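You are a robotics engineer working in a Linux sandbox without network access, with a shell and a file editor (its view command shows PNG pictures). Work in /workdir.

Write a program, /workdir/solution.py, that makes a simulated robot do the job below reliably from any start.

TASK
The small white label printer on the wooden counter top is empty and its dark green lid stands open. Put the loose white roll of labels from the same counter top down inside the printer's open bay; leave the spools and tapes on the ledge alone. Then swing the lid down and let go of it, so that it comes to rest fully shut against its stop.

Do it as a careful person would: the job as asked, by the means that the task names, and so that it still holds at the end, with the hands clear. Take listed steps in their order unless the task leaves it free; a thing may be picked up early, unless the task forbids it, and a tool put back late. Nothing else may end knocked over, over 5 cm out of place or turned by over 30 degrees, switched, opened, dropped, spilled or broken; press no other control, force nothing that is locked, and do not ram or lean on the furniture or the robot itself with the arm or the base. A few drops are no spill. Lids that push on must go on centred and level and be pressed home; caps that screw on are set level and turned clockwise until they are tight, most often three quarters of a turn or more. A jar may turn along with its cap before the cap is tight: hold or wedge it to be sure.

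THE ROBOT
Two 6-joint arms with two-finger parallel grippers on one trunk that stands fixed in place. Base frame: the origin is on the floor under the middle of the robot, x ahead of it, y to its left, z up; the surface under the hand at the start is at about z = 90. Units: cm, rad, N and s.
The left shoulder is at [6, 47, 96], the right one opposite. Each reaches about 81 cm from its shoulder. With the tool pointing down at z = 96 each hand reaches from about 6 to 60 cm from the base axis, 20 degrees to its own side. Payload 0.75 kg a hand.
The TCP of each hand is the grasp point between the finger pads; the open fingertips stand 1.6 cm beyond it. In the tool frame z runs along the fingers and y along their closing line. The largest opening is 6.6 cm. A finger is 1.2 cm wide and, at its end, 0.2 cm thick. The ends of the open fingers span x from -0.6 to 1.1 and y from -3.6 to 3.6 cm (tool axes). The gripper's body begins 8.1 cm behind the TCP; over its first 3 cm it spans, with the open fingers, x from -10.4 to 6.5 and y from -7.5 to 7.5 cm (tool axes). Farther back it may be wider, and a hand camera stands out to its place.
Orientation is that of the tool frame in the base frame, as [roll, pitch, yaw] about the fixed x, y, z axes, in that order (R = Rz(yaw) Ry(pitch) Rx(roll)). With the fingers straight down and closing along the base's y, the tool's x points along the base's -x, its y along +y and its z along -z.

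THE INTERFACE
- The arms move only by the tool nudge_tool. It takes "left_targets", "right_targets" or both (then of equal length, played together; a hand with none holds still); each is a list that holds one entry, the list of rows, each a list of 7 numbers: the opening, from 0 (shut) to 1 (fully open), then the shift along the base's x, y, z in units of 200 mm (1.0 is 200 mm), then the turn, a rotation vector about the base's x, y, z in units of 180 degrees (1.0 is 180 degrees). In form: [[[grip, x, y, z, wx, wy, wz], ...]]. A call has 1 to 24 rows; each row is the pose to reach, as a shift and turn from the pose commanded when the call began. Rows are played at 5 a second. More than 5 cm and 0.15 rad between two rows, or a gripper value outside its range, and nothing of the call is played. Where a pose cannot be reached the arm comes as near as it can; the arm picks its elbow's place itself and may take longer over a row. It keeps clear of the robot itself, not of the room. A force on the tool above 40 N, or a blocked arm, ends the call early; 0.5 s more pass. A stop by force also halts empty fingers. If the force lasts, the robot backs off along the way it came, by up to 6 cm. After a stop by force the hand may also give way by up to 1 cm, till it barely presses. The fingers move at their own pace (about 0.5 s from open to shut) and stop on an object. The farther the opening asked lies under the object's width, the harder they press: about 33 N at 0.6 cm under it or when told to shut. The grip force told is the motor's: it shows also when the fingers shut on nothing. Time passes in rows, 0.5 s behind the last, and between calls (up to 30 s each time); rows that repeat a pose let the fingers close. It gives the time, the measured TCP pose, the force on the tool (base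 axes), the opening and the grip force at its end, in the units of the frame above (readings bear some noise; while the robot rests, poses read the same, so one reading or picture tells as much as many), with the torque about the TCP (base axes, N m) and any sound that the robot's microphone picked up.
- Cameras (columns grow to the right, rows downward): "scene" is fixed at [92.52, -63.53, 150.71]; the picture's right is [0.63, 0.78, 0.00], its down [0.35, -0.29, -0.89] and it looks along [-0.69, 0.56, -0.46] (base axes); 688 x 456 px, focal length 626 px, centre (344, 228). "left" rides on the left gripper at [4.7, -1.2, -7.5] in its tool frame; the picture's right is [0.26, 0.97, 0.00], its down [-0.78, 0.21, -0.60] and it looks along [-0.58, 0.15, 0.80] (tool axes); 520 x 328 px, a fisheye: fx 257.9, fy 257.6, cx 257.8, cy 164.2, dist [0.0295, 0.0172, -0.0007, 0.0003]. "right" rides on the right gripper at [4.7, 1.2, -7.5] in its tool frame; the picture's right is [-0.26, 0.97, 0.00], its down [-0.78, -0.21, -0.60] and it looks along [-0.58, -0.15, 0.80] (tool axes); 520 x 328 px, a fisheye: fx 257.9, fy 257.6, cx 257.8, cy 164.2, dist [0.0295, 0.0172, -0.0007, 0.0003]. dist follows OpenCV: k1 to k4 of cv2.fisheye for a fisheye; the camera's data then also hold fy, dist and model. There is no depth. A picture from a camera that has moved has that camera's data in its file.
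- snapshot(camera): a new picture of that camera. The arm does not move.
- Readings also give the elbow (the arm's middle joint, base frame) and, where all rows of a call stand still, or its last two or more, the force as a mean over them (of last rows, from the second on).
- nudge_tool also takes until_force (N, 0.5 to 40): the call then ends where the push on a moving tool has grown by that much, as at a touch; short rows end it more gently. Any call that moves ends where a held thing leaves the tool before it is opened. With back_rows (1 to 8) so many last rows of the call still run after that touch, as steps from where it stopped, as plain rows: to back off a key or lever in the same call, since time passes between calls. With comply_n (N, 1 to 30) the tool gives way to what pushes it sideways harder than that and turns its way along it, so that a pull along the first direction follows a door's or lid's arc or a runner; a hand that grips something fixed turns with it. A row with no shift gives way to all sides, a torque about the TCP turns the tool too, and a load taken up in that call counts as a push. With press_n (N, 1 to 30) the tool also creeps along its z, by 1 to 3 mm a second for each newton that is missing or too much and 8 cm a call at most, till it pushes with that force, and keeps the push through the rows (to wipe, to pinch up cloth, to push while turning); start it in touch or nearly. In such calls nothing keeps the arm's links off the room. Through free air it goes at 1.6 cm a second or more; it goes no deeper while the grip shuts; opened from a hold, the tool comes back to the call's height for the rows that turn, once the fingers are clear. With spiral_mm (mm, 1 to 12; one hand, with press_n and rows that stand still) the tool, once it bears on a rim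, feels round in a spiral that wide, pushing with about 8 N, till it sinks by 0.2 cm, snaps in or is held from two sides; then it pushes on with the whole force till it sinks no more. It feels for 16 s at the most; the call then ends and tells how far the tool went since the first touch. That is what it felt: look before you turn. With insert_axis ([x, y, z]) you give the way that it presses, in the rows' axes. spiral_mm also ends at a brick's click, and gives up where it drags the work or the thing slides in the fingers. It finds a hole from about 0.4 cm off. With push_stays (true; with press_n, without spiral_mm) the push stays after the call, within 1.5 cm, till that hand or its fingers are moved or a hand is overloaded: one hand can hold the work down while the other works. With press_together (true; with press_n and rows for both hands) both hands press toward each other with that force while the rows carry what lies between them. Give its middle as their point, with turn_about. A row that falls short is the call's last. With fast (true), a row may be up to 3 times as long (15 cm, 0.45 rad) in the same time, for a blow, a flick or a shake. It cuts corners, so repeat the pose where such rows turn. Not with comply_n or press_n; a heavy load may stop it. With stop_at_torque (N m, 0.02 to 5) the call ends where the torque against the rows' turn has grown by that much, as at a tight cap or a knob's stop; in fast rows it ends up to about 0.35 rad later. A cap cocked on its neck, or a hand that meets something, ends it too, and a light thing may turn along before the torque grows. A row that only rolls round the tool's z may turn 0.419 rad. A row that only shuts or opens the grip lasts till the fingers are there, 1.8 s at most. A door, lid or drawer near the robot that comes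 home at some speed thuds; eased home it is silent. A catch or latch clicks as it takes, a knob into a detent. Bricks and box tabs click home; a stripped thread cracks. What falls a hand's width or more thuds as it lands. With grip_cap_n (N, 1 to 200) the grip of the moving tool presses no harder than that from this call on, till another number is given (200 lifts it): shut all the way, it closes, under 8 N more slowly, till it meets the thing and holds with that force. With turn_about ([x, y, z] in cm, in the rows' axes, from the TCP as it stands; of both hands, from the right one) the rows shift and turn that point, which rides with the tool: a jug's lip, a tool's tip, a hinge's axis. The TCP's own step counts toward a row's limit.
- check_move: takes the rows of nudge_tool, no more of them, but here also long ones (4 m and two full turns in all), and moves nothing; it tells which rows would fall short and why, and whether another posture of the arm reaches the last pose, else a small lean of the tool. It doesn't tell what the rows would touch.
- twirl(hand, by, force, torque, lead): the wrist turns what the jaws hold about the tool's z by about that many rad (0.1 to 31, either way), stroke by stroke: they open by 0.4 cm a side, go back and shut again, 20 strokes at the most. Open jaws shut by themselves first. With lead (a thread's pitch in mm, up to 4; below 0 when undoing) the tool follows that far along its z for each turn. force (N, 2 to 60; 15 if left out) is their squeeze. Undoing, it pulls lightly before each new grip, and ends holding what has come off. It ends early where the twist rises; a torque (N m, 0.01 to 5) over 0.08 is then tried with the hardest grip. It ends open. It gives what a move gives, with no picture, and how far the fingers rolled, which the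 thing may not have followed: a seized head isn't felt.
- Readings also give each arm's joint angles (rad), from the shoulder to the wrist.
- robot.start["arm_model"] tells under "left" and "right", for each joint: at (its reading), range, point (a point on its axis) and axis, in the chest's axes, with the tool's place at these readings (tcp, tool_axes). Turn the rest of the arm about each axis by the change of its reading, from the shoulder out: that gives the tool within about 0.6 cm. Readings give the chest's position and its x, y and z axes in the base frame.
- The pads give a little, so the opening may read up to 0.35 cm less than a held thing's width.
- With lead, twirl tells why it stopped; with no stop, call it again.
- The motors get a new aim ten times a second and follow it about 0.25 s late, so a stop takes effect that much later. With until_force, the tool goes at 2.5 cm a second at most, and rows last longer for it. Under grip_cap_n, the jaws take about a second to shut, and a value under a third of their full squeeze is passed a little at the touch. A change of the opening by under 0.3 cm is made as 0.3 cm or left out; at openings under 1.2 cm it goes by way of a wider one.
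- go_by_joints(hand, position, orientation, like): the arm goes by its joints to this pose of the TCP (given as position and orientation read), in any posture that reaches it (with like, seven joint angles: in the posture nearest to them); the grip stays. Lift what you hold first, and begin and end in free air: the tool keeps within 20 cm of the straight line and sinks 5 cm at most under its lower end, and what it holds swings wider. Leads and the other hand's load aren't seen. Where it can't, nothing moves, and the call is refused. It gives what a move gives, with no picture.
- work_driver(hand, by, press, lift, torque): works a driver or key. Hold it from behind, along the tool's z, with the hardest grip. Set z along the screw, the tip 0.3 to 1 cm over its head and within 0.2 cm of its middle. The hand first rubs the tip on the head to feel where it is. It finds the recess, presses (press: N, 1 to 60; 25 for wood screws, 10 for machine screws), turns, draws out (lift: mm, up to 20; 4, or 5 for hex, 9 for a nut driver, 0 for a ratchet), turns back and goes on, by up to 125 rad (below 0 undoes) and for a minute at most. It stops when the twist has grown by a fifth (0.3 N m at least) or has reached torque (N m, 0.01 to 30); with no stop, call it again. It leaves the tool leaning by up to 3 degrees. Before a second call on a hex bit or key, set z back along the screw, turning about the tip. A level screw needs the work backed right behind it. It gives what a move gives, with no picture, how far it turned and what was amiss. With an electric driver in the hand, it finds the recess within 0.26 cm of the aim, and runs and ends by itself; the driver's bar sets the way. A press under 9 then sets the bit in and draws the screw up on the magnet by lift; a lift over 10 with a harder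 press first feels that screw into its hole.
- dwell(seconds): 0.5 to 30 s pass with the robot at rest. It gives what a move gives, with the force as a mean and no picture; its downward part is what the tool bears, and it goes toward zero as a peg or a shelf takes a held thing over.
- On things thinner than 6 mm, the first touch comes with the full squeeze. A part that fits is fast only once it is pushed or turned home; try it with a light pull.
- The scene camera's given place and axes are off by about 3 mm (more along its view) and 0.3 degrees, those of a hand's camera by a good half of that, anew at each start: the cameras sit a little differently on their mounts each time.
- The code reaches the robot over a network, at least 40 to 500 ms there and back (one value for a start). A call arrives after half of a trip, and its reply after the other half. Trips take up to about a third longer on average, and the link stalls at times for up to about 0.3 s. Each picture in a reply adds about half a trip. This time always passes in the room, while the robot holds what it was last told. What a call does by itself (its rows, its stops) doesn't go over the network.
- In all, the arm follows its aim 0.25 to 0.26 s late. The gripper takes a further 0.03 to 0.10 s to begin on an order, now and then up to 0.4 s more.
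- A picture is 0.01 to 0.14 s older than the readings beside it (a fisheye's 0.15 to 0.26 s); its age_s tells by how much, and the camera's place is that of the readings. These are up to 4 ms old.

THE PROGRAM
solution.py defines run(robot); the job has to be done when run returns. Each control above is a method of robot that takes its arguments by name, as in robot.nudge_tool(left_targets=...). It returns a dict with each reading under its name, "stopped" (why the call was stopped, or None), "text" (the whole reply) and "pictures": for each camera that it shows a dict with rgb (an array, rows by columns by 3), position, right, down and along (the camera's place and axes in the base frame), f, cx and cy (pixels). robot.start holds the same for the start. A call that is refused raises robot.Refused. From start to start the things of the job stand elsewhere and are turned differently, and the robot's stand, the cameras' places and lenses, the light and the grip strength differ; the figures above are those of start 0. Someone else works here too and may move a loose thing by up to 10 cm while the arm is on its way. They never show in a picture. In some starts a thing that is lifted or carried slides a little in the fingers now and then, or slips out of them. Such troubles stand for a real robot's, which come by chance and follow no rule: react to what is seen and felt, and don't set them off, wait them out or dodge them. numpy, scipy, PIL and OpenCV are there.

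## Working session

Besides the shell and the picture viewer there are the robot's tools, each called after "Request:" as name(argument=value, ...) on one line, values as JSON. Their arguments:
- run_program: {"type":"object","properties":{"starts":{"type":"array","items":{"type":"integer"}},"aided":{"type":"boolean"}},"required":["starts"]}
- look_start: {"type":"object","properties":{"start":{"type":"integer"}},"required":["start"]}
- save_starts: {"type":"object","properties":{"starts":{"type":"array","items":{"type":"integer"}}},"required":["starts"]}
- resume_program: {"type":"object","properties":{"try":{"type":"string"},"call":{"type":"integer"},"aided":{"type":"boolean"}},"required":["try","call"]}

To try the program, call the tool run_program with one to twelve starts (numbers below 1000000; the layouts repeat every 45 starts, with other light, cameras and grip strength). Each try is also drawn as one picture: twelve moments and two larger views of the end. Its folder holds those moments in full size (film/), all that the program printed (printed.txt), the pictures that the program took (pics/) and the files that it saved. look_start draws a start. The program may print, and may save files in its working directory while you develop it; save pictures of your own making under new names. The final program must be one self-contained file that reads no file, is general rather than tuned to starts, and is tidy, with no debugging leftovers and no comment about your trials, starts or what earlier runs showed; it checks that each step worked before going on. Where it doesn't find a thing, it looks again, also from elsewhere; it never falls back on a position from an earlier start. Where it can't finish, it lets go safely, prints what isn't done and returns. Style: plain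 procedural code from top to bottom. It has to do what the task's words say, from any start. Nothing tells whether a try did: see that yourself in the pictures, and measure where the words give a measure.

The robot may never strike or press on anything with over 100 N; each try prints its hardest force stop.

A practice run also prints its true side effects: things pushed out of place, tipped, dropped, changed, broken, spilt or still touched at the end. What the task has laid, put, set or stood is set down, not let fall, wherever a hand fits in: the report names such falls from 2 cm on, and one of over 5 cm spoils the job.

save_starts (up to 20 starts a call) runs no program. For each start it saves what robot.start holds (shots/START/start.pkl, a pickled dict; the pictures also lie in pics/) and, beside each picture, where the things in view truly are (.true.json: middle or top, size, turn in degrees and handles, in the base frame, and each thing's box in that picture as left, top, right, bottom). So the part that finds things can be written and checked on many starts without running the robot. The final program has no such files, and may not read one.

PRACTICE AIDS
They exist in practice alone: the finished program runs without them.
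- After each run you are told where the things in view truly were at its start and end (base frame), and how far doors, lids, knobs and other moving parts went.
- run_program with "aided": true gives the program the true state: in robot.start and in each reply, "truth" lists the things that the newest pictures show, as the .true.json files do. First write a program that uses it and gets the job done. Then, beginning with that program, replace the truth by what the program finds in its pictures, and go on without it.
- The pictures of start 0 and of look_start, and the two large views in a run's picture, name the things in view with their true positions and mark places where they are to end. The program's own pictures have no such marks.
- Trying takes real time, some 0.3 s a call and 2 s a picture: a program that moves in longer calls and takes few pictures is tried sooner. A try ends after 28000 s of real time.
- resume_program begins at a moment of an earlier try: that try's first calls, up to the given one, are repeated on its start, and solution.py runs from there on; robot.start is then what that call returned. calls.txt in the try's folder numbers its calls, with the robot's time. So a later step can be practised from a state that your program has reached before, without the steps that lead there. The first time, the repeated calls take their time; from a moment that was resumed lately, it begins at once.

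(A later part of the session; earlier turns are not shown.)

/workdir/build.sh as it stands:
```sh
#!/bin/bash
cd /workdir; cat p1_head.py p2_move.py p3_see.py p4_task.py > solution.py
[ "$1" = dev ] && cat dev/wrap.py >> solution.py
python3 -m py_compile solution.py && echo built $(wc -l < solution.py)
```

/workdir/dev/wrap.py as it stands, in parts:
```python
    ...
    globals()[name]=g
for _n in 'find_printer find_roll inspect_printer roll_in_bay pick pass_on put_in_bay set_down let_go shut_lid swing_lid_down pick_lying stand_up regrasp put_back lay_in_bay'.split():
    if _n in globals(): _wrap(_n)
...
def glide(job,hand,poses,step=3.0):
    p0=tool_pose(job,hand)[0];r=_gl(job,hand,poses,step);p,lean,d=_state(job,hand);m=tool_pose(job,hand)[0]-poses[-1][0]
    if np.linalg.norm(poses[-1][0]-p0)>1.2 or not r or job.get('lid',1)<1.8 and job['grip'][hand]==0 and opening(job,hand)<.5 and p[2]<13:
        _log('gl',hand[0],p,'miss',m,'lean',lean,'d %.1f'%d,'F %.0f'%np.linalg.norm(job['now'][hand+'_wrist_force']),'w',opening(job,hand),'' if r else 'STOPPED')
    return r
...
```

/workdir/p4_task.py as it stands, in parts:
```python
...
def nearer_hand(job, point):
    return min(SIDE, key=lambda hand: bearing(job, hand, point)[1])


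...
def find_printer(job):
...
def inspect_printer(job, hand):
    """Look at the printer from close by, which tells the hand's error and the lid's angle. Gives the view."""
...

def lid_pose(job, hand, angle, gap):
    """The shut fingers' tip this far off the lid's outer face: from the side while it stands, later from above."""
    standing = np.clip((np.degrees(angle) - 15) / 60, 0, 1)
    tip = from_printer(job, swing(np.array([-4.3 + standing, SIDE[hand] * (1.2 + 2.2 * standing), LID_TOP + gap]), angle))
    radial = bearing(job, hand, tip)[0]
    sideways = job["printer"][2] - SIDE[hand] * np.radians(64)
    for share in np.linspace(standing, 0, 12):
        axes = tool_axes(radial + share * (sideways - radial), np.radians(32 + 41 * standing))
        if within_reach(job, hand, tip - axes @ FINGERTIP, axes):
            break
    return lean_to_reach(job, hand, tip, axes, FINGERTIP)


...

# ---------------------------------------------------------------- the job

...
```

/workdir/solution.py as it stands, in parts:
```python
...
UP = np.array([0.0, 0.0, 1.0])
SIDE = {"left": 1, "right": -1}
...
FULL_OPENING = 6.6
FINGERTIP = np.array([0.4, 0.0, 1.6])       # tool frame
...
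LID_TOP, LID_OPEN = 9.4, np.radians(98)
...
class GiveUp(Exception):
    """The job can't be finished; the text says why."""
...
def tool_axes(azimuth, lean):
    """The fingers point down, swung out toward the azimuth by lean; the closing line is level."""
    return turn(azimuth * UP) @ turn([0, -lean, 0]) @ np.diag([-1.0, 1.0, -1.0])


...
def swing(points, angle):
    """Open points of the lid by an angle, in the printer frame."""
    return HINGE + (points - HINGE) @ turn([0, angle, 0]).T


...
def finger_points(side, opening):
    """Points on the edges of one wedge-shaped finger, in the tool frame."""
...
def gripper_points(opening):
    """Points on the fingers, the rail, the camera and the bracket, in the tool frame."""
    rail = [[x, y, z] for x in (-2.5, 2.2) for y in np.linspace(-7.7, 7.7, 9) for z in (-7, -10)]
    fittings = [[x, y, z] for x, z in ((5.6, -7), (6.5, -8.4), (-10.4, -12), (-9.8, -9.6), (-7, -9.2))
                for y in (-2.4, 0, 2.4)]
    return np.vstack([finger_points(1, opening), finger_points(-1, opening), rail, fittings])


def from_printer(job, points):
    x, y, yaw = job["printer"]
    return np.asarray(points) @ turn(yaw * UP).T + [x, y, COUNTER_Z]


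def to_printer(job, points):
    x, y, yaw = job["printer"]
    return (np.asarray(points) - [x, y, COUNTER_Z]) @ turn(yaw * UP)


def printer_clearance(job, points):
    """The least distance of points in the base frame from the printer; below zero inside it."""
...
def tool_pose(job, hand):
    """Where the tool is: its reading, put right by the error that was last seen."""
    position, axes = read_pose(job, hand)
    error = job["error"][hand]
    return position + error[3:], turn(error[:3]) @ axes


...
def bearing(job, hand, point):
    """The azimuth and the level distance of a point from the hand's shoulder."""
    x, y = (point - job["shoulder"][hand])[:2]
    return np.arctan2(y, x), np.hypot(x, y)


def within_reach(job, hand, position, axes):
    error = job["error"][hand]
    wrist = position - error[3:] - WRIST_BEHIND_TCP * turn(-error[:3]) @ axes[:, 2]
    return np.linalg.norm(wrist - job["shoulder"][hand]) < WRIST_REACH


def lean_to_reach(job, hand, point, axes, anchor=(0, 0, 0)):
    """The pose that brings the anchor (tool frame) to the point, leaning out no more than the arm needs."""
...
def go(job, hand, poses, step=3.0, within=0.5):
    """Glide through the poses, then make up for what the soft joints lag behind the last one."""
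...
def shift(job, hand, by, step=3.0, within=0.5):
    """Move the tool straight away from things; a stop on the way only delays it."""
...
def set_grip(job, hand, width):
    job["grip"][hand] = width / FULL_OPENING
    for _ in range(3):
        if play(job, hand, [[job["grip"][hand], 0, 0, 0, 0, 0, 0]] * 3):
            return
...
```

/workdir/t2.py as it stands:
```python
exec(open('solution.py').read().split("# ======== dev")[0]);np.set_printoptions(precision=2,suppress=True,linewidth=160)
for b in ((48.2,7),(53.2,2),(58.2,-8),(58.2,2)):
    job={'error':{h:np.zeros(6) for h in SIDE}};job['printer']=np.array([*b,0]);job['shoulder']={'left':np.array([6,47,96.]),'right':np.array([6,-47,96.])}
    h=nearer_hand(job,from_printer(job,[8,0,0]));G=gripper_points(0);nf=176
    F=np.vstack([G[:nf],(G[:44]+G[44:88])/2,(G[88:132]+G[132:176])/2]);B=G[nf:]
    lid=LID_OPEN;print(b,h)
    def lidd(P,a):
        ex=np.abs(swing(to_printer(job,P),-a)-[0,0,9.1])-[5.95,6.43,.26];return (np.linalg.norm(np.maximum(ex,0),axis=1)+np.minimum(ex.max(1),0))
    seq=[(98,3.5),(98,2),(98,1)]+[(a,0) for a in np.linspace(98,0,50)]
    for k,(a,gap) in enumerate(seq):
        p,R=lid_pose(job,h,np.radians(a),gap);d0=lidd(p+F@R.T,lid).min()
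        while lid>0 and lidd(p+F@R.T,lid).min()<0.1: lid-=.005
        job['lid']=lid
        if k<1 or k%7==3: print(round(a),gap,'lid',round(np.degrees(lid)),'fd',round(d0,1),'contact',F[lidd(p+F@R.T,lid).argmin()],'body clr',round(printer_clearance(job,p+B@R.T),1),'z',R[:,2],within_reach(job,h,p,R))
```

```bash
cd /workdir; for s in 2 6 9; do echo == $s; sed -n '/> shut_lid/,$p' runs/009_start$s/dbg.txt; done; python3 t2.py
```

```text
== 2
 156.5  > shut_lid
 156.5   > inspect_printer right
 160.3    look 23 right T roll [58.2, -8.2, 94.1] 1 lid 97.9 [64.4, -8.0, 99.3]
 160.3    register [-1.04 -2.13 -0.17] [ 0.4   0.48 -0.15] lid 97.7 share 0.82
 160.3   > swing_lid_down right
 165.0    gl r [  4.83 -11.    22.34] miss [-0.54 -0.24  0.93] lean 74 d 53.2 F 23 w 0.0 
 168.0    gl r [10.3  -4.93 18.97] miss [ 0.48 -0.38 -0.11] lean 73 d 58.3 F 32 w 0.0 
 176.9    gl r [-5.61 -0.58 13.77] miss [-1.01  0.91  1.37] lean 33 d 55.8 F 9 w 0.0 
 178.3    gl r [-5.35 -0.72 12.21] miss [-0.75  0.78 -0.19] lean 32 d 55.6 F 11 w 0.0 
 179.5    gl r [-4.55 -1.68 11.96] miss [ 0.06 -0.17 -0.44] lean 32 d 55.6 F 22 w 0.0 
 180.7    gl r [-4.38 -1.64 11.85] miss [ 0.3  -0.13  0.16] lean 32 d 55.6 F 12 w 0.0 
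 182.3    gl r [-4.42 -1.66 10.67] miss [ 0.28 -0.15 -0.68] lean 32 d 55.1 F 15 w 0.0 
 183.7    gl r [-4.45 -1.65  9.96] miss [ 0.25 -0.14 -0.21] lean 32 d 54.8 F 19 w 0.0 
 185.1    gl r [-4.52 -1.63  9.69] miss [ 0.18 -0.12  0.23] lean 32 d 54.6 F 24 w 0.0 
 186.5    gl r [-4.97 -1.32  9.35] miss [-0.27  0.18  0.16] lean 32 d 54.2 F 8 w 0.0 
 187.9    gl r [-4.99 -1.3   9.27] miss [-0.29  0.2   0.42] lean 32 d 54.1 F 5 w 0.0 
 189.5    gl r [-4.95 -1.3   9.29] miss [-0.25  0.2   0.52] lean 33 d 54.1 F 11 w 0.0 
 190.9    gl r [-4.95 -1.3   9.29] miss [-0.25  0.2   0.5 ] lean 33 d 54.1 F 21 w 0.0 
 192.3    gl r [-4.87 -1.3   9.27] miss [-0.17  0.2   0.48] lean 32 d 54.2 F 14 w 0.0 
 193.7    gl r [-4.84 -1.29  9.27] miss [-0.14  0.21  0.5 ] lean 32 d 54.2 F 17 w 0.0 
 195.1    gl r [-4.76 -1.29  9.25] miss [-0.06  0.21  0.48] lean 32 d 54.3 F 18 w 0.0 
 196.6    gl r [-4.68 -1.33  9.27] miss [0.02 0.17 0.52] lean 33 d 54.3 F 22 w 0.0 
 197.9    gl r [-4.59 -1.38  9.26] miss [0.11 0.13 0.49] lean 33 d 54.3 F 21 w 0.0 
 199.9   gl r [-4.99 -3.67 12.27] miss [ 0.91 -1.3  -5.51] lean 27 d 55.9 F 14 w 0.0 
 201.6   gl r [-5.5  -2.46 17.17] miss [ 0.38 -0.1  -0.61] lean 32 d 56.8 F 10 w 0.0 
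 201.6   > inspect_printer right
 203.0    gl r [-8.27 -5.41 21.57] miss [-0.38 -0.23  2.57] lean 25 d 58.7 F 34 w 0.0 
 204.0    gl r [-7.9  -5.02 19.47] miss [-0.02  0.16  0.47] lean 22 d 58.6 F 10 w 0.0 
 207.1    look 24 right T roll [60.4, -7.1, 93.9] 0 lid 2.6 [66.3, -5.6, 99.3]
 207.1    register [  5.23  -0.48 -10.37] [-0.7  -0.1  -0.67] lid 35.5 share 0.24
 208.9    gl r [-10.05  -7.8   18.01] miss [ 0.15  0.32 -1.99] lean 12 d 58.2 F 15 w 6.59 
 209.9    gl r [-10.29  -8.11  19.6 ] miss [-0.09  0.01 -0.4 ] lean 14 d 58.3 F 9 w 6.59 
 212.2    look 25 right T roll [60.4, -7.1, 93.9] 0 lid 2.6 [66.3, -5.6, 99.3]
 212.2    register [ -1.84   7.58 -11.2 ] [-1.12  1.74  0.4 ] lid 0.5 share 0.47
 212.2   > swing_lid_down right
 216.4    gl r [-7.7  -4.08 21.43] miss [0.35 0.   0.08] lean 32 d 54.3 F 27 w 0.0 
 218.4    gl r [-5.21 -2.25 16.32] miss [-0.53 -0.75  1.76] lean 34 d 53.6 F 10 w 0.0 
 219.6    gl r [-4.69 -1.5  14.31] miss [-0.02  0.01 -0.25] lean 32 d 53.9 F 26 w 0.0 
 223.6    gl r [-4.61 -1.2  12.3 ] miss [ 0.    0.31 -0.11] lean 32 d 53.5 F 24 w 0.0 
 225.0    gl r [-4.51 -1.24 12.01] miss [0.17 0.27 0.32] lean 32 d 53.2 F 21 w 0.0 
 226.4    gl r [-4.58 -1.31 12.02] miss [0.12 0.2  0.51] lean 33 d 52.8 F 30 w 0.0 
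 227.8    gl r [-4.74 -1.45 11.98] miss [-0.04  0.06  0.46] lean 33 d 52.8 F 17 w 0.0 
 229.2    gl r [-4.84 -1.59 11.96] miss [-0.14 -0.08  0.48] lean 32 d 52.9 F 8 w 0.0 
 230.6    gl r [-4.83 -1.59 11.95] miss [-0.13 -0.08  0.49] lean 32 d 52.9 F 13 w 0.0 
 232.1    gl r [-4.8  -1.57 11.92] miss [-0.1  -0.06  0.47] lean 32 d 52.9 F 18 w 0.0 
 233.5    !!  ['heard: click'] [1.9, 2.3, 19.6]
 233.5    gl r [-4.65 -1.45 11.6 ] miss [0.05 0.06 0.18] lean 32 d 52.9 F 20 w 0.0 
 235.5   gl r [-5.62 -2.58 15.09] miss [ 0.32 -0.15 -5.05] lean 27 d 54.9 F 10 w 0.0 
 237.1   gl r [-5.58 -2.42 20.05] miss [ 0.36  0.01 -0.09] lean 32 d 55.7 F 8 w 0.0 
 237.1   > inspect_printer right
 238.5    gl r [-7.95 -5.22 19.73] miss [-0.07 -0.04  0.73] lean 20 d 56.2 F 13 w 0.0 
 241.2    look 26 right T roll [59.9, -8.0, 93.9] 0 lid -0.0 [65.9, -6.8, 99.3]
 241.2    register [-1.1  -1.1  -8.93] [-1.96  1.56  0.12] lid -0.1 share 0.77
 245.3  gl r [-29.31 -39.05  27.41] miss [ 0.07 -0.13  1.63] lean 1 d 49.0 F 10 w 6.59 
 245.3  look 27 scene T roll [59.9, -8.0, 93.9] 0 lid -0.0 [65.9, -6.8, 99.3]
 245.3  register [-0.19  0.11 -0.66] [-0.05 -0.04 -0.04] lid 2.7 share 0.33
== 6
 151.5  > shut_lid
 151.5   > inspect_printer right
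 156.9    gl l [-17.34  50.29  27.67] miss [-0.11  0.28  1.87] lean 2 d 48.4 F 9 w 6.6 
 161.0    gl r [-8.12 -5.48 18.31] miss [-0.23 -0.3  -0.69] lean 19 d 55.2 F 24 w 6.6 
 164.0    look 20 right T roll [48.0, -2.1, 94.1] 1 lid 97.9 [54.4, -3.0, 99.3]
 164.0    register [-2.75 -3.38  3.7 ] [-0.21  0.39  0.04] lid 98.1 share 0.81
 164.0   > swing_lid_down right
 170.2    gl r [  6.6  -11.35  21.21] miss [-0.14  0.2  -0.17] lean 73 d 47.8 F 18 w 0.0 
 172.5    gl r [10.54 -5.22 19.14] miss [ 0.46 -0.54  0.1 ] lean 73 d 52.2 F 22 w 0.0 
 181.5    gl r [-5.03 -1.2  12.97] miss [-0.48  0.37  0.57] lean 32 d 51.7 F 9 w 0.0 
 183.2    gl r [-4.76 -1.41 12.12] miss [-0.21  0.16 -0.28] lean 32 d 51.5 F 11 w 0.0 
 184.8    gl r [-4.56 -1.4  11.89] miss [0.06 0.18 0.2 ] lean 32 d 51.3 F 17 w 0.0 
 186.5    gl r [-4.56 -1.48 11.7 ] miss [0.08 0.1  0.31] lean 33 d 51.0 F 17 w 0.0 
 188.3    !!  ['heard: click'] [10.6, 13.7, 14.3]
 188.3    gl r [-4.64 -1.6  11.48] miss [ 0.   -0.02  0.28] lean 33 d 50.8 F 22 w 0.0 
 190.7   gl r [-5.55 -2.8  16.87] miss [ 0.18  0.   -3.14] lean 29 d 53.6 F 9 w 0.0 
 192.5   gl r [-5.6  -2.8  20.02] miss [0.13 0.   0.01] lean 32 d 53.9 F 9 w 0.0 
 192.5   > inspect_printer right
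 194.8    gl r [-8.1  -5.54 21.12] miss [-0.22 -0.36  2.12] lean 22 d 56.0 F 20 w 0.0 
 196.1    gl r [-8.02 -5.12 19.53] miss [-0.14  0.06  0.53] lean 21 d 55.8 F 7 w 0.0 
 199.7    look 21 right T roll [48.3, -0.2, 94.1] 1 lid -0.0 [54.7, -0.2, 99.3]
 199.7    register [-2.52 -3.59 -3.75] [-1.52 -0.56 -0.12] lid 0.0 share 0.84
 204.6  gl r [-18.   -43.82  25.31] miss [ 0.39  0.09 -0.48] lean 2 d 48.2 F 10 w 6.6 
 204.6  look 22 scene T roll [48.3, -0.2, 94.1] 1 lid -0.0 [54.7, -0.2, 99.3]
 204.6  register [-0.59  0.01  0.3 ] [-0.07 -0.07 -0.06] lid 1.2 share 0.33
== 9
  86.2  > shut_lid
  86.2   > inspect_printer left
  91.3    look 12 left T roll [52.9, 2.8, 94.1] 1 lid 97.9 [59.4, 2.0, 99.3]
  91.3    register [ 2.26 -2.73 -1.89] [ 0.23 -1.13  0.18] lid 97.7 share 0.81
  91.3   > swing_lid_down left
  97.5    gl l [ 6.34 11.75 22.73] miss [-0.34  0.2   1.31] lean 74 d 52.7 F 21 w 0.0 
  98.7    gl l [ 6.79 11.71 21.96] miss [0.11 0.17 0.54] lean 74 d 52.8 F 5 w 0.0 
 101.0    gl l [10.29  5.16 18.64] miss [ 0.26  0.49 -0.44] lean 72 d 57.1 F 25 w 0.0 
 111.1    gl l [-4.86  1.26 13.2 ] miss [-0.29 -0.3   0.79] lean 33 d 55.9 F 8 w 0.0 
 112.7    gl l [-4.77  1.27 12.53] miss [-0.2  -0.29  0.12] lean 32 d 55.8 F 5 w 0.0 
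 114.3    gl l [-4.75  1.31 11.98] miss [-0.11 -0.25  0.29] lean 33 d 55.4 F 22 w 0.0 
 116.0    gl l [-4.79  1.34 11.84] miss [-0.13 -0.22  0.36] lean 32 d 55.3 F 9 w 0.0 
 117.7    !!  ['heard: click'] [11.5, -14.3, 17.2]
 117.7    gl l [-4.79  1.36 11.67] miss [-0.13 -0.2   0.33] lean 32 d 55.3 F 25 w 0.0 
 120.0   gl l [-5.39  3.05 17.27] miss [ 0.51  0.52 -2.93] lean 29 d 57.5 F 14 w 0.0 
 121.7   gl l [-5.5   2.6  19.71] miss [ 0.4   0.07 -0.49] lean 32 d 58.1 F 16 w 0.0 
 121.7   > inspect_printer left
 123.6    gl l [-8.05  5.21 19.9 ] miss [-0.17  0.02  0.9 ] lean 24 d 58.5 F 14 w 0.0 
 126.9    look 13 left T roll [53.2, 2.9, 94.1] 1 lid -0.0 [59.7, 2.0, 99.3]
 126.9    register [ 2.21 -2.82 -0.91] [-0.17 -1.37  0.15] lid 0.1 share 0.88
 132.0  gl l [-23.38  46.53  26.87] miss [0.18 0.26 1.08] lean 1 d 48.1 F 6 w 6.59 
 132.0  look 14 scene lid -0.0 [59.7, 2.0, 99.3]
 132.0  register [ 0.27 -0.33  0.36] [ 0.12 -0.13  0.08] lid 0.0 share 0.88
(48.2, 7) left
98 3.5 lid 97 fd 0.0 contact [-0.17 -1.69 -2.8 ] body clr 3.2 z [ 0.42 -0.86 -0.29] True
98 0 lid 78 fd -0.2 contact [ 1.84 -1.57 -2.4 ] body clr 3.3 z [ 0.42 -0.86 -0.29] True
84 0 lid 65 fd 0.0 contact [ 1.84 -1.57 -2.4 ] body clr 3.8 z [ 0.42 -0.86 -0.29] True
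70 0 lid 52 fd -0.2 contact [ 1.92 -1.69 -2.8 ] body clr 3.4 z [ 0.44 -0.83 -0.35] True
56 0 lid 45 fd -0.0 contact [ 1.67 -1.32 -1.6 ] body clr 3.4 z [ 0.47 -0.72 -0.5 ] True
42 0 lid 37 fd -0.2 contact [ 1.42 -0.93 -0.4 ] body clr 3.7 z [ 0.47 -0.61 -0.64] True
28 0 lid 24 fd -0.2 contact [ 1.  -0.2  1.6] body clr 4.7 z [ 0.43 -0.49 -0.76] True
14 0 lid 11 fd -0.2 contact [ 1.  -0.2  1.6] body clr 5.5 z [ 0.37 -0.38 -0.85] True
0 0 lid 0 fd -0.2 contact [1.  0.2 1.6] body clr 5.6 z [ 0.37 -0.38 -0.85] True
(53.2, 2) left
98 3.5 lid 97 fd 0.0 contact [-0.17 -1.69 -2.8 ] body clr 3.2 z [ 0.42 -0.86 -0.29] True
98 0 lid 78 fd -0.2 contact [ 1.84 -1.57 -2.4 ] body clr 3.3 z [ 0.42 -0.86 -0.29] True
84 0 lid 65 fd 0.0 contact [ 1.84 -1.57 -2.4 ] body clr 3.8 z [ 0.42 -0.86 -0.29] True
70 0 lid 53 fd -0.2 contact [ 1.92 -1.69 -2.8 ] body clr 3.5 z [ 0.44 -0.83 -0.35] True
56 0 lid 45 fd -0.0 contact [ 1.67 -1.32 -1.6 ] body clr 3.4 z [ 0.47 -0.73 -0.5 ] True
42 0 lid 37 fd -0.1 contact [ 1.42 -0.93 -0.4 ] body clr 3.7 z [ 0.47 -0.61 -0.64] True
28 0 lid 24 fd -0.2 contact [ 1.  -0.2  1.6] body clr 4.7 z [ 0.43 -0.49 -0.76] True
14 0 lid 11 fd -0.2 contact [ 1.  -0.2  1.6] body clr 5.5 z [ 0.37 -0.38 -0.85] True
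0 0 lid 0 fd -0.2 contact [1.  0.2 1.6] body clr 5.6 z [ 0.37 -0.38 -0.85] True
(58.2, -8) right
98 3.5 lid 93 fd -0.3 contact [-0.28  1.93 -3.6 ] body clr 2.5 z [ 0.51  0.81 -0.29] True
98 0 lid 78 fd -0.2 contact [ 1.84  1.57 -2.4 ] body clr 3.3 z [ 0.42  0.86 -0.29] True
84 0 lid 65 fd 0.0 contact [ 1.84  1.57 -2.4 ] body clr 3.8 z [ 0.42  0.86 -0.29] True
70 0 lid 52 fd -0.1 contact [ 1.92  1.69 -2.8 ] body clr 3.4 z [ 0.45  0.82 -0.35] True
56 0 lid 45 fd -0.0 contact [ 1.67  1.32 -1.6 ] body clr 3.4 z [ 0.5   0.71 -0.5 ] True
42 0 lid 36 fd -0.1 contact [ 1.42  0.93 -0.4 ] body clr 3.8 z [ 0.51  0.58 -0.64] True
28 0 lid 24 fd -0.2 contact [1.  0.2 1.6] body clr 4.8 z [ 0.48  0.45 -0.76] True
14 0 lid 11 fd -0.2 contact [1.  0.2 1.6] body clr 5.6 z [ 0.42  0.33 -0.85] True
0 0 lid 0 fd -0.2 contact [ 1.  -0.2  1.6] body clr 5.7 z [ 0.42  0.33 -0.85] True
(58.2, 2) left
98 3.5 lid 77 fd -0.2 contact [ 2.43 -2.2  -5.2 ] body clr 1.3 z [ 0.71 -0.64 -0.29] True
98 0 lid 76 fd 0.0 contact [ 1.84 -1.57 -2.4 ] body clr 3.1 z [ 0.46 -0.84 -0.29] True
84 0 lid 65 fd 0.0 contact [ 1.84 -1.57 -2.4 ] body clr 3.8 z [ 0.42 -0.86 -0.29] True
70 0 lid 52 fd -0.2 contact [ 1.92 -1.69 -2.8 ] body clr 3.4 z [ 0.44 -0.83 -0.35] True
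56 0 lid 45 fd -0.0 contact [ 1.67 -1.32 -1.6 ] body clr 3.4 z [ 0.48 -0.72 -0.5 ] True
42 0 lid 36 fd -0.2 contact [ 1.42 -0.93 -0.4 ] body clr 3.8 z [ 0.49 -0.6  -0.64] True
28 0 lid 24 fd -0.2 contact [ 1.  -0.2  1.6] body clr 4.8 z [ 0.45 -0.47 -0.76] True
14 0 lid 11 fd -0.2 contact [ 1.  -0.2  1.6] body clr 5.3 z [ 0.42 -0.38 -0.82] True
0 0 lid 0 fd -0.2 contact [1.  0.2 1.6] body clr 5.6 z [ 0.39 -0.36 -0.85] True
```

```bash
cd /workdir && python3 - <<'EOF'
s=open('p4_task.py').read()
a=s.index("def lid_pose(");b=s.index("# ---------------------------------------------------------------- the job")
new='''def astride_pose(job, hand, angle, gap):
    """The open fingers astride the lid's side edge, the far one this far off the lid's outer face."""
    point = from_printer(job, swing(np.array([-2.8, SIDE[hand] * 6.4, LID_TOP + gap]), angle))
    contact = np.array([1.6, SIDE[hand] * FULL_OPENING / 2, -1.2])
    for across in np.radians(np.arange(72, 40, -2)):
        axes = tool_axes(job["printer"][2] - SIDE[hand] * across, np.radians(78))
        if within_reach(job, hand, point - axes @ contact, axes):
            break
    return lean_to_reach(job, hand, point, axes, contact)


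def draw_lid_down(job, hand):
    """Reach behind the standing lid from the side and lead it along its arc till it is nearly down."""
    position, axes = astride_pose(job, hand, job["lid"], 2.4)
    go(job, hand, [(position - 8 * axes[:, 2], axes)], within=0.8)
    go(job, hand, [(position, axes)], 1.2)
    go(job, hand, [astride_pose(job, hand, angle, 0) for angle in np.linspace(job["lid"], np.radians(24), 9)], 0.8, 1.5)


def pressing_pose(job, hand, angle, gap):
    """The shut fingers' tip this far off the lid's outer face, near its tab."""
    tip = from_printer(job, swing(np.array([-4.3, 0, LID_TOP + gap]), angle))
    return lean_to_reach(job, hand, tip, tool_axes(bearing(job, hand, tip)[0], np.radians(28)), FINGERTIP)


def press_lid(job, hand):
    """Push the lid down from above with the shut fingers, at last little by little, till its catch clicks."""
    shift(job, hand, 4 * UP, within=2)
    set_grip(job, hand, 0)
    go(job, hand, [pressing_pose(job, hand, job["lid"], 6)], 2, 1)
    job["clicked"] = False
    angles = np.linspace(max(job["lid"], np.radians(10)), np.radians(10), 4)
    go(job, hand, [pressing_pose(job, hand, angle, 0.5) for angle in angles], 0.8)
    go(job, hand, [pressing_pose(job, hand, np.radians(4), 0.3)], 0.3, 0.8)
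    position, axes = pressing_pose(job, hand, 0, 0)
    for _ in range(14):
        height = tool_pose(job, hand)[0][2]
        if job["clicked"] or height < position[2] - 0.8:
            break
        if not glide(job, hand, [(np.r_[position[:2], height - 0.5], axes)], 0.2):
            break


def shut_lid(job):
    hand = nearer_hand(job, from_printer(job, [8, 0, 0]))
    job["clicked"], presses = False, 0
    for _ in range(9):
        try:
            if job["printer"] is None:
                find_printer(job)
            inspect_printer(job, hand)
            if job["clicked"] and job["lid"] < np.radians(1.8) or presses > 1 and job["lid"] < np.radians(1):
                return
            if job["lid"] > np.radians(40):
                draw_lid_down(job, hand)
            else:
                press_lid(job, hand)
                presses += 1
        except Setback as setback:
            print("Trying again:", setback)
        shift(job, hand, 6 * UP - 2 * tool_pose(job, hand)[1][:, 2], 1.5, 1.5)
    raise GiveUp("the lid does not shut")


'''
open('p4_task.py','w').write(s[:a]+new+s[b:])
w=open('dev/wrap.py').read().replace("shut_lid swing_lid_down","shut_lid draw_lid_down press_lid")
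open('dev/wrap.py','w').write(w)
EOF
./build.sh dev
cat > t2.py <<'EOF'
exec(open('solution.py').read().split("# ======== dev")[0]);np.set_printoptions(precision=2,suppress=True,linewidth=160)
for b in ((48.2,7),(53.2,2),(58.2,-8),(58.2,2)):
    job={'error':{h:np.zeros(6) for h in SIDE}};job['printer']=np.array([*b,0]);job['shoulder']={'left':np.array([6,47,96.]),'right':np.array([6,-47,96.])}
    h=nearer_hand(job,from_printer(job,[8,0,0]));G=gripper_points(6.6);nf=176
    fin=lambda F:np.vstack([F,(F[:44]+F[44:88])/2])
    far,near=fin(finger_points(SIDE[h],6.6)),fin(finger_points(-SIDE[h],6.6));B=G[nf:]
    lid=LID_OPEN;print(b,h)
    def lidd(P,a):
        ex=np.abs(swing(to_printer(job,P),-a)-[0,0,9.1])-[5.95,6.43,.26];return (np.linalg.norm(np.maximum(ex,0),axis=1)+np.minimum(ex.max(1),0))
    seq=[(98,2.4),(98,2),(98,1)]+[(a,0) for a in np.linspace(98,24,43)]
    for k,(a,gap) in enumerate(seq):
        p,R=astride_pose(job,h,np.radians(a),gap);d0=lidd(p+far@R.T,lid).min()
        while lid>0 and lidd(p+far@R.T,lid).min()<0.1: lid-=.005
        job['lid']=lid
        if k<1 or k%7==3: print(round(a),gap,'lid',round(np.degrees(lid)),'far',round(d0,1),'near',round(printer_clearance(job,p+near@R.T),1),'contact',far[lidd(p+far@R.T,lid).argmin()],'body clr',round(printer_clearance(job,p+B@R.T),1),'z',R[:,2],within_reach(job,h,p,R))
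    G=gripper_points(0);F=G[:nf];B=G[nf:]
    for a,gap in ((40,6),(40,.5),(25,.5),(10,.5),(0,0)):
        job['lid']=np.radians(a);p,R=pressing_pose(job,h,job['lid'],gap)
        print(' press',a,gap,round(lidd(p+F@R.T,job['lid']).min(),2),F[lidd(p+F@R.T,job['lid']).argmin()],round(printer_clearance(job,p+B@R.T),1),R[:,2])
EOF
python3 t2.py
```

```text
built 995
(48.2, 7) left
98 2.4 lid 98 far 1.9 near 2.3 contact [-2.08  3.3  -2.4 ] body clr 4.2 z [ 0.3  -0.93 -0.21] True
98 0 lid 96 far -0.1 near 4.4 contact [-0.02  3.3  -1.6 ] body clr 4.8 z [ 0.3  -0.93 -0.21] True
86 0 lid 85 far -0.0 near 4.5 contact [ 1.59  3.3  -1.2 ] body clr 4.6 z [ 0.3  -0.93 -0.21] True
73 0 lid 73 far -0.0 near 4.0 contact [ 1.59  3.3  -1.2 ] body clr 4.4 z [ 0.3  -0.93 -0.21] True
61 0 lid 60 far -0.0 near 3.2 contact [ 1.59  3.3  -1.2 ] body clr 4.4 z [ 0.3  -0.93 -0.21] True
49 0 lid 48 far -0.0 near 2.3 contact [ 1.59  3.3  -1.2 ] body clr 4.4 z [ 0.3  -0.93 -0.21] True
36 0 lid 36 far -0.1 near 1.6 contact [ 1.59  3.3  -1.2 ] body clr 4.6 z [ 0.3  -0.93 -0.21] True
24 0 lid 24 far -0.1 near 1.1 contact [ 1.59  3.3  -1.2 ] body clr 4.5 z [ 0.3  -0.93 -0.21] True
 press 40 6 5.46 [ 1.  -0.2  1.6] 7.1 [ 0.4  -0.37 -0.84]
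 press 40 0.5 -0.01 [ 1.  -0.2  1.6] 4.4 [ 0.33 -0.33 -0.88]
 press 25 0.5 0.07 [ 1.  -0.2  1.6] 4.8 [ 0.33 -0.34 -0.88]
 press 10 0.5 0.17 [ 1.  -0.2  1.6] 5.4 [ 0.32 -0.34 -0.88]
 press 0 0 -0.24 [1.  0.  1.6] 5.4 [ 0.32 -0.34 -0.88]
(53.2, 2) left
98 2.4 lid 98 far 1.9 near 2.3 contact [-2.08  3.3  -2.4 ] body clr 4.2 z [ 0.3  -0.93 -0.21] True
98 0 lid 96 far -0.1 near 4.4 contact [-0.02  3.3  -1.6 ] body clr 4.8 z [ 0.3  -0.93 -0.21] True
86 0 lid 85 far -0.0 near 4.5 contact [ 1.59  3.3  -1.2 ] body clr 4.6 z [ 0.3  -0.93 -0.21] True
73 0 lid 73 far -0.0 near 4.0 contact [ 1.59  3.3  -1.2 ] body clr 4.4 z [ 0.3  -0.93 -0.21] True
61 0 lid 60 far -0.0 near 3.2 contact [ 1.59  3.3  -1.2 ] body clr 4.4 z [ 0.3  -0.93 -0.21] True
49 0 lid 48 far -0.0 near 2.3 contact [ 1.59  3.3  -1.2 ] body clr 4.4 z [ 0.3  -0.93 -0.21] True
36 0 lid 36 far -0.1 near 1.6 contact [ 1.59  3.3  -1.2 ] body clr 4.6 z [ 0.3  -0.93 -0.21] True
24 0 lid 24 far -0.1 near 1.1 contact [ 1.59  3.3  -1.2 ] body clr 4.5 z [ 0.3  -0.93 -0.21] True
 press 40 6 5.01 [ 1.5  -1.06 -0.8 ] 4.6 [ 0.56 -0.51 -0.66]
 press 40 0.5 -0.05 [ 1.25 -0.65  0.4 ] 3.9 [ 0.43 -0.42 -0.8 ]
 press 25 0.5 0.04 [ 1.  -0.2  1.6] 4.4 [ 0.37 -0.38 -0.85]
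 press 10 0.5 0.17 [ 1.  -0.2  1.6] 5.4 [ 0.32 -0.34 -0.88]
 press 0 0 -0.24 [1.  0.  1.6] 5.4 [ 0.32 -0.34 -0.88]
(58.2, -8) right
98 2.4 lid 98 far 1.9 near 2.3 contact [-2.08 -3.3  -2.4 ] body clr 4.2 z [ 0.3   0.93 -0.21] True
98 0 lid 96 far -0.1 near 4.4 contact [-0.02 -3.3  -1.6 ] body clr 4.8 z [ 0.3   0.93 -0.21] True
86 0 lid 85 far -0.0 near 4.5 contact [ 1.59 -3.3  -1.2 ] body clr 4.6 z [ 0.3   0.93 -0.21] True
73 0 lid 73 far -0.0 near 4.0 contact [ 1.59 -3.3  -1.2 ] body clr 4.4 z [ 0.3   0.93 -0.21] True
61 0 lid 60 far -0.0 near 3.2 contact [ 1.59 -3.3  -1.2 ] body clr 4.4 z [ 0.3   0.93 -0.21] True
49 0 lid 48 far -0.0 near 2.3 contact [ 1.59 -3.3  -1.2 ] body clr 4.4 z [ 0.3   0.93 -0.21] True
36 0 lid 36 far -0.1 near 1.6 contact [ 1.59 -3.3  -1.2 ] body clr 4.6 z [ 0.3   0.93 -0.21] True
24 0 lid 24 far -0.1 near 1.1 contact [ 1.59 -3.3  -1.2 ] body clr 4.5 z [ 0.3   0.93 -0.21] True
 press 40 6 4.97 [ 1.5   1.06 -0.8 ] 4.6 [ 0.61  0.44 -0.66]
 press 40 0.5 -0.08 [1.25 0.65 0.4 ] 4.3 [ 0.47  0.36 -0.8 ]
 press 25 0.5 0.04 [1.  0.2 1.6] 4.8 [ 0.4   0.32 -0.86]
 press 10 0.5 0.17 [1.  0.2 1.6] 5.6 [ 0.36  0.3  -0.88]
 press 0 0 -0.24 [1.  0.  1.6] 5.6 [ 0.36  0.3  -0.88]
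(58.2, 2) left
98 2.4 lid 98 far 1.9 near 1.4 contact [-2.08  3.3  -2.4 ] body clr 3.8 z [ 0.46 -0.86 -0.21] True
98 0 lid 96 far -0.1 near 4.4 contact [-0.02  3.3  -1.6 ] body clr 4.8 z [ 0.3  -0.93 -0.21] True
86 0 lid 85 far -0.0 near 4.5 contact [ 1.59  3.3  -1.2 ] body clr 4.6 z [ 0.3  -0.93 -0.21] True
73 0 lid 73 far -0.0 near 4.0 contact [ 1.59  3.3  -1.2 ] body clr 4.4 z [ 0.3  -0.93 -0.21] True
61 0 lid 60 far -0.0 near 3.2 contact [ 1.59  3.3  -1.2 ] body clr 4.4 z [ 0.3  -0.93 -0.21] True
49 0 lid 48 far -0.0 near 2.3 contact [ 1.59  3.3  -1.2 ] body clr 4.4 z [ 0.3  -0.93 -0.21] True
36 0 lid 36 far -0.1 near 1.6 contact [ 1.59  3.3  -1.2 ] body clr 4.6 z [ 0.3  -0.93 -0.21] True
24 0 lid 24 far -0.1 near 1.1 contact [ 1.59  3.3  -1.2 ] body clr 4.5 z [ 0.3  -0.93 -0.21] True
 press 40 6 4.49 [ 1.67 -1.32 -1.6 ] 3.3 [ 0.66 -0.55 -0.52]
 press 40 0.5 -0.25 [ 1.25 -0.65  0.4 ] 3.5 [ 0.54 -0.48 -0.69]
 press 25 0.5 -0.01 [ 1.  -0.2  1.6] 4.0 [ 0.48 -0.44 -0.76]
 press 10 0.5 0.11 [ 1.  -0.2  1.6] 4.7 [ 0.43 -0.4  -0.81]
 press 0 0 -0.23 [1.  0.  1.6] 5.0 [ 0.4  -0.37 -0.84]
```

```bash
cd /workdir && sed -i 's/np.radians(24), 9)/np.radians(26), 9)/' p4_task.py && ./build.sh dev
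```

```text
built 995
```

Request:
run_program(starts=[10,11,13,15,27], aided=true)

```text
start 10: the program ran to its end; ended at 206 s after 135 calls; force stops 0; side effects: none; picture: runs/010_start10/film.png
truly, at the start (base frame, cm): label roll middle [40.8, 13.6, 92.7], turned 54.0 degrees; label printer lid middle [55.0, -8.0, 105.4], turned to 97.9 degrees (shut 0.0, open 100.0); expired card middle [36.0, -54.0, 90.0], turned -78.0 degrees; length of twine middle [31.8, -18.9, 90.2]; sealer arm middle [61.3, -69.0, 105.3], turned to -0.0 degrees (shut 0.0, open 24.0); label button middle [39.8, -12.1, 98.1], slid to -0.0 (shut 0.0, open 0.2); scale on button middle [55.0, 22.8, 93.1], slid to -0.0 (shut 0.0, open 0.2); tape lever middle [72.0, -48.3, 107.0], turned to -0.0 degrees (shut 0.0, open 65.0); impulse sealer middle [62.0, -69.0, 95.5], turned -90.0 degrees
truly, at the end (base frame, cm): label roll middle [47.7, -8.1, 94.1], turned 0.0 degrees; label printer lid middle [48.2, -8.0, 99.0], turned to -0.0 degrees (shut 0.0, open 100.0); expired card middle [36.0, -54.0, 90.0], turned -78.0 degrees; sealer arm middle [61.3, -69.0, 105.3], turned to -0.0 degrees (shut 0.0, open 24.0); length of twine middle [31.8, -18.9, 90.2]; label button middle [39.8, -12.1, 98.1], slid to -0.0 (shut 0.0, open 0.2); tape lever middle [72.0, -48.3, 107.0], turned to -0.0 degrees (shut 0.0, open 65.0); scale on button middle [55.0, 22.8, 93.1], slid to -0.0 (shut 0.0, open 0.2); impulse sealer middle [62.0, -69.0, 95.5], turned -90.0 degrees
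truly, parts that move: label printer lid turns from 0 (shut) to 100 (open) degrees: 97.9 at the start, -0 to 97.9 on the way, -0 at the end; sealer arm turns from 0 (shut) to 24 (open) degrees: -0 at the start, -0 to -0 on the way, -0 at the end; label button slides from 0 (shut) to 2 (open) mm: -0 at the start, -0 to -0 on the way, -0 at the end; scale on button slides from 0 (shut) to 2 (open) mm: -0 at the start, -0 to -0 on the way, -0 at the end; tape lever turns from 0 (shut) to 65 (open) degrees: -0 at the start, -0 to -0 on the way, -0 at the end; scale tare button slides from 0 (shut) to 2 (open) mm: -0 at the start, -0 to -0 on the way, -0 at the end; top card drawer slides from 0 (shut) to 390 (open) mm: 0 at the start, 0 to 0 on the way, 0 at the end; scale pan slides from 0 (shut) to 13 (open) mm: 0.1 at the start, 0.1 to 0.1 on the way, 0.1 at the end
Done: the roll is in the bay and the lid is shut.

start 11: the program ran to its end; ended at 150 s after 112 calls; force stops 0; side effects: none; picture: runs/010_start11/film.png
truly, at the start (base frame, cm): label roll middle [31.7, 26.9, 92.7], turned -53.0 degrees; label roll bay top [48.2, 7.0, 91.3], turned -90.0 degrees; label printer lid middle [55.0, 7.0, 105.4], turned to 97.9 degrees (shut 0.0, open 100.0); expired card middle [36.0, -39.0, 90.0], turned -78.0 degrees; impulse sealer power switch middle [45.5, -52.0, 92.5], slid to -0.0 (shut 0.0, open 1.4); sealer arm middle [61.3, -54.0, 105.3], turned to -0.0 degrees (shut 0.0, open 24.0); scale on button middle [55.0, 37.8, 93.1], slid to -0.0 (shut 0.0, open 0.2); card sleeve middle [42.8, -69.0, 90.1], turned -87.0 degrees; impulse sealer middle [62.0, -54.0, 95.5], turned -90.0 degrees; scale tare button middle [55.0, 24.2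, 93.1], slid to -0.0 (shut 0.0, open 0.2); tape lever middle [72.0, -33.3, 107.0], turned to -0.0 degrees (shut 0.0, open 65.0)
truly, at the end (base frame, cm): label roll bay top [48.2, 7.0, 91.3], turned -90.0 degrees; label printer lid middle [48.2, 7.0, 99.0], turned to -0.0 degrees (shut 0.0, open 100.0); expired card middle [36.0, -39.0, 90.0], turned -78.0 degrees; impulse sealer power switch middle [45.5, -52.0, 92.5], slid to -0.0 (shut 0.0, open 1.4); sealer arm middle [61.3, -54.0, 105.3], turned to -0.0 degrees (shut 0.0, open 24.0); scale on button middle [55.0, 37.8, 93.1], slid to -0.0 (shut 0.0, open 0.2); card sleeve middle [42.8, -69.0, 90.1], turned -87.0 degrees; impulse sealer middle [62.0, -54.0, 95.5], turned -90.0 degrees; scale tare button middle [55.0, 24.2, 93.1], slid to -0.0 (shut 0.0, open 0.2); tape lever middle [72.0, -33.3, 107.0], turned to -0.0 degrees (shut 0.0, open 65.0)
truly, parts that move: label printer lid turns from 0 (shut) to 100 (open) degrees: 97.9 at the start, -0 to 98.6 on the way, -0 at the end; impulse sealer power switch slides from 0 (shut) to 14 (open) mm: -0 at the start, -0 to -0 on the way, -0 at the end; sealer arm turns from 0 (shut) to 24 (open) degrees: -0 at the start, -0 to -0 on the way, -0 at the end; scale on button slides from 0 (shut) to 2 (open) mm: -0 at the start, -0 to -0 on the way, -0 at the end; scale tare button slides from 0 (shut) to 2 (open) mm: -0 at the start, -0 to -0 on the way, -0 at the end; tape lever turns from 0 (shut) to 65 (open) degrees: -0 at the start, -0 to -0 on the way, -0 at the end; label button slides from 0 (shut) to 2 (open) mm: -0 at the start, -0 to -0 on the way, -0 at the end; top card drawer slides from 0 (shut) to 390 (open) mm: 0 at the start, 0 to 0 on the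 way, 0 at the end
Trying again: the roll is not in the fingers
Done: the roll is in the bay and the lid is shut.

start 13: the program ran to its end; ended at 362 s after 244 calls; force stops 0; side effects: none; picture: runs/010_start13/film.png
truly, at the start (base frame, cm): label roll middle [48.2, 9.8, 92.7], turned 121.0 degrees; label printer lid middle [60.0, -3.0, 105.4], turned to 97.9 degrees (shut 0.0, open 100.0); expired card middle [41.0, -49.0, 90.0], turned -78.0 degrees; impulse sealer power switch middle [50.5, -62.0, 92.5], slid to -0.0 (shut 0.0, open 1.4); sealer arm middle [66.3, -64.0, 105.3], turned to -0.0 degrees (shut 0.0, open 24.0); length of twine middle [36.8, -13.9, 90.2]; card sleeve middle [47.8, -79.0, 90.1], turned -87.0 degrees
truly, at the end (base frame, cm): label roll middle [53.1, -4.0, 94.1], turned 129.0 degrees; label printer lid middle [53.2, -3.0, 99.0], turned to -0.0 degrees (shut 0.0, open 100.0); expired card middle [41.0, -49.0, 90.0], turned -78.0 degrees; impulse sealer power switch middle [50.5, -62.0, 92.5], slid to -0.0 (shut 0.0, open 1.4); sealer arm middle [66.3, -64.0, 105.3], turned to -0.0 degrees (shut 0.0, open 24.0); scale on button middle [60.0, 27.8, 93.1], slid to -0.0 (shut 0.0, open 0.2); length of twine middle [36.8, -13.9, 90.2]; card sleeve middle [47.8, -79.0, 90.1], turned -87.0 degrees
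truly, parts that move: label printer lid turns from 0 (shut) to 100 (open) degrees: 97.9 at the start, -0 to 97.9 on the way, -0 at the end; impulse sealer power switch slides from 0 (shut) to 14 (open) mm: -0 at the start, -0 to -0 on the way, -0 at the end; sealer arm turns from 0 (shut) to 24 (open) degrees: -0 at the start, -0 to -0 on the way, -0 at the end; label button slides from 0 (shut) to 2 (open) mm: -0 at the start, -0 to -0 on the way, -0 at the end; scale tare button slides from 0 (shut) to 2 (open) mm: -0 at the start, -0 to -0 on the way, -0 at the end; top card drawer slides from 0 (shut) to 390 (open) mm: 0 at the start, 0 to 0 on the way, 0 at the end; scale pan slides from 0 (shut) to 13 (open) mm: 0.1 at the start, 0.1 to 0.1 on the way, 0.1 at the end; second card drawer slides from 0 (shut) to 390 (open) mm: 0 at the start, 0 to 0 on the way, 0 at the end
Trying again: the roll is not where it was
Trying again: the arm was stopped
Done: the roll is in the bay and the lid is shut.

start 15: the program ran to its end; ended at 152 s after 111 calls; force stops 0; side effects: none; picture: runs/010_start15/film.png
truly, at the start (base frame, cm): label roll middle [50.4, 6.4, 92.7], turned 109.0 degrees; label printer lid middle [60.0, -13.0, 105.4], turned to 97.9 degrees (shut 0.0, open 100.0); expired card middle [41.0, -59.0, 90.0], turned -78.0 degrees; length of twine middle [36.8, -23.9, 90.2]; label button middle [44.8, -17.1, 98.1], slid to -0.0 (shut 0.0, open 0.2); impulse sealer power switch middle [50.5, -72.0, 92.5], slid to -0.0 (shut 0.0, open 1.4); label printer middle [48.3, -13.0, 94.4], turned -90.0 degrees
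truly, at the end (base frame, cm): label roll middle [52.8, -13.3, 94.1], turned 85.0 degrees; label printer lid middle [53.2, -13.0, 99.0], turned to -0.0 degrees (shut 0.0, open 100.0); expired card middle [41.0, -59.0, 90.0], turned -78.0 degrees; length of twine middle [36.8, -23.9, 90.2]; label printer middle [48.3, -13.0, 94.4], turned -90.0 degrees
truly, parts that move: label printer lid turns from 0 (shut) to 100 (open) degrees: 97.9 at the start, -0 to 97.9 on the way, -0 at the end; label button slides from 0 (shut) to 2 (open) mm: -0 at the start, -0 to -0 on the way, -0 at the end; impulse sealer power switch slides from 0 (shut) to 14 (open) mm: -0 at the start, -0 to -0 on the way, -0 at the end; scale tare button slides from 0 (shut) to 2 (open) mm: -0 at the start, -0 to -0 on the way, -0 at the end; scale on button slides from 0 (shut) to 2 (open) mm: -0 at the start, -0 to -0 on the way, -0 at the end; top card drawer slides from 0 (shut) to 390 (open) mm: 0 at the start, 0 to 0 on the way, 0 at the end; scale pan slides from 0 (shut) to 13 (open) mm: 0.1 at the start, 0.1 to 0.1 on the way, 0.1 at the end; second card drawer slides from 0 (shut) to 390 (open) mm: 0 at the start, 0 to 0 on the way, 0 at the end
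Trying again: the roll is not where it was
Done: the roll is in the bay and the lid is shut.

start 27: the program ran to its end; ended at 193 s after 145 calls; force stops 5, the hardest at 40 N; side effects: none; picture: runs/010_start27/film.png
truly, at the start (base frame, cm): label roll middle [44.7, 7.8, 92.7], turned -101.0 degrees; label printer lid middle [65.0, -8.0, 105.4], turned to 97.9 degrees (shut 0.0, open 100.0); expired card middle [46.0, -54.0, 90.0], turned -78.0 degrees; length of twine middle [41.8, -18.9, 90.2]; impulse sealer power switch middle [55.5, -67.0, 92.5], slid to -0.0 (shut 0.0, open 1.4); label button middle [49.8, -12.1, 98.1], slid to -0.0 (shut 0.0, open 0.2)
truly, at the end (base frame, cm): label roll middle [58.2, -8.6, 94.1], turned -136.0 degrees; label printer lid middle [58.2, -8.0, 99.0], turned to -0.0 degrees (shut 0.0, open 100.0); expired card middle [46.0, -54.0, 90.0], turned -78.0 degrees; length of twine middle [41.8, -18.9, 90.2]; impulse sealer power switch middle [55.5, -67.0, 92.5], slid to -0.0 (shut 0.0, open 1.4)
truly, parts that move: label printer lid turns from 0 (shut) to 100 (open) degrees: 97.9 at the start, -0 to 97.9 on the way, -0 at the end; impulse sealer power switch slides from 0 (shut) to 14 (open) mm: -0 at the start, -0 to -0 on the way, -0 at the end; label button slides from 0 (shut) to 2 (open) mm: -0 at the start, -0 to -0 on the way, -0 at the end; scale tare button slides from 0 (shut) to 2 (open) mm: -0 at the start, -0 to -0 on the way, -0 at the end; top card drawer slides from 0 (shut) to 390 (open) mm: 0 at the start, 0 to 0 on the way, 0 at the end; scale pan slides from 0 (shut) to 13 (open) mm: 0.1 at the start, 0.1 to 0.1 on the way, 0.1 at the end; scale on button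 slides from 0 (shut) to 2 (open) mm: -0 at the start, -0 to -0 on the way, -0 at the end; second card drawer slides from 0 (shut) to 390 (open) mm: 0 at the start, 0 to 0 on the way, 0 at the end
Trying again: the arm was stopped
Done: the roll is in the bay and the lid is shut.
```

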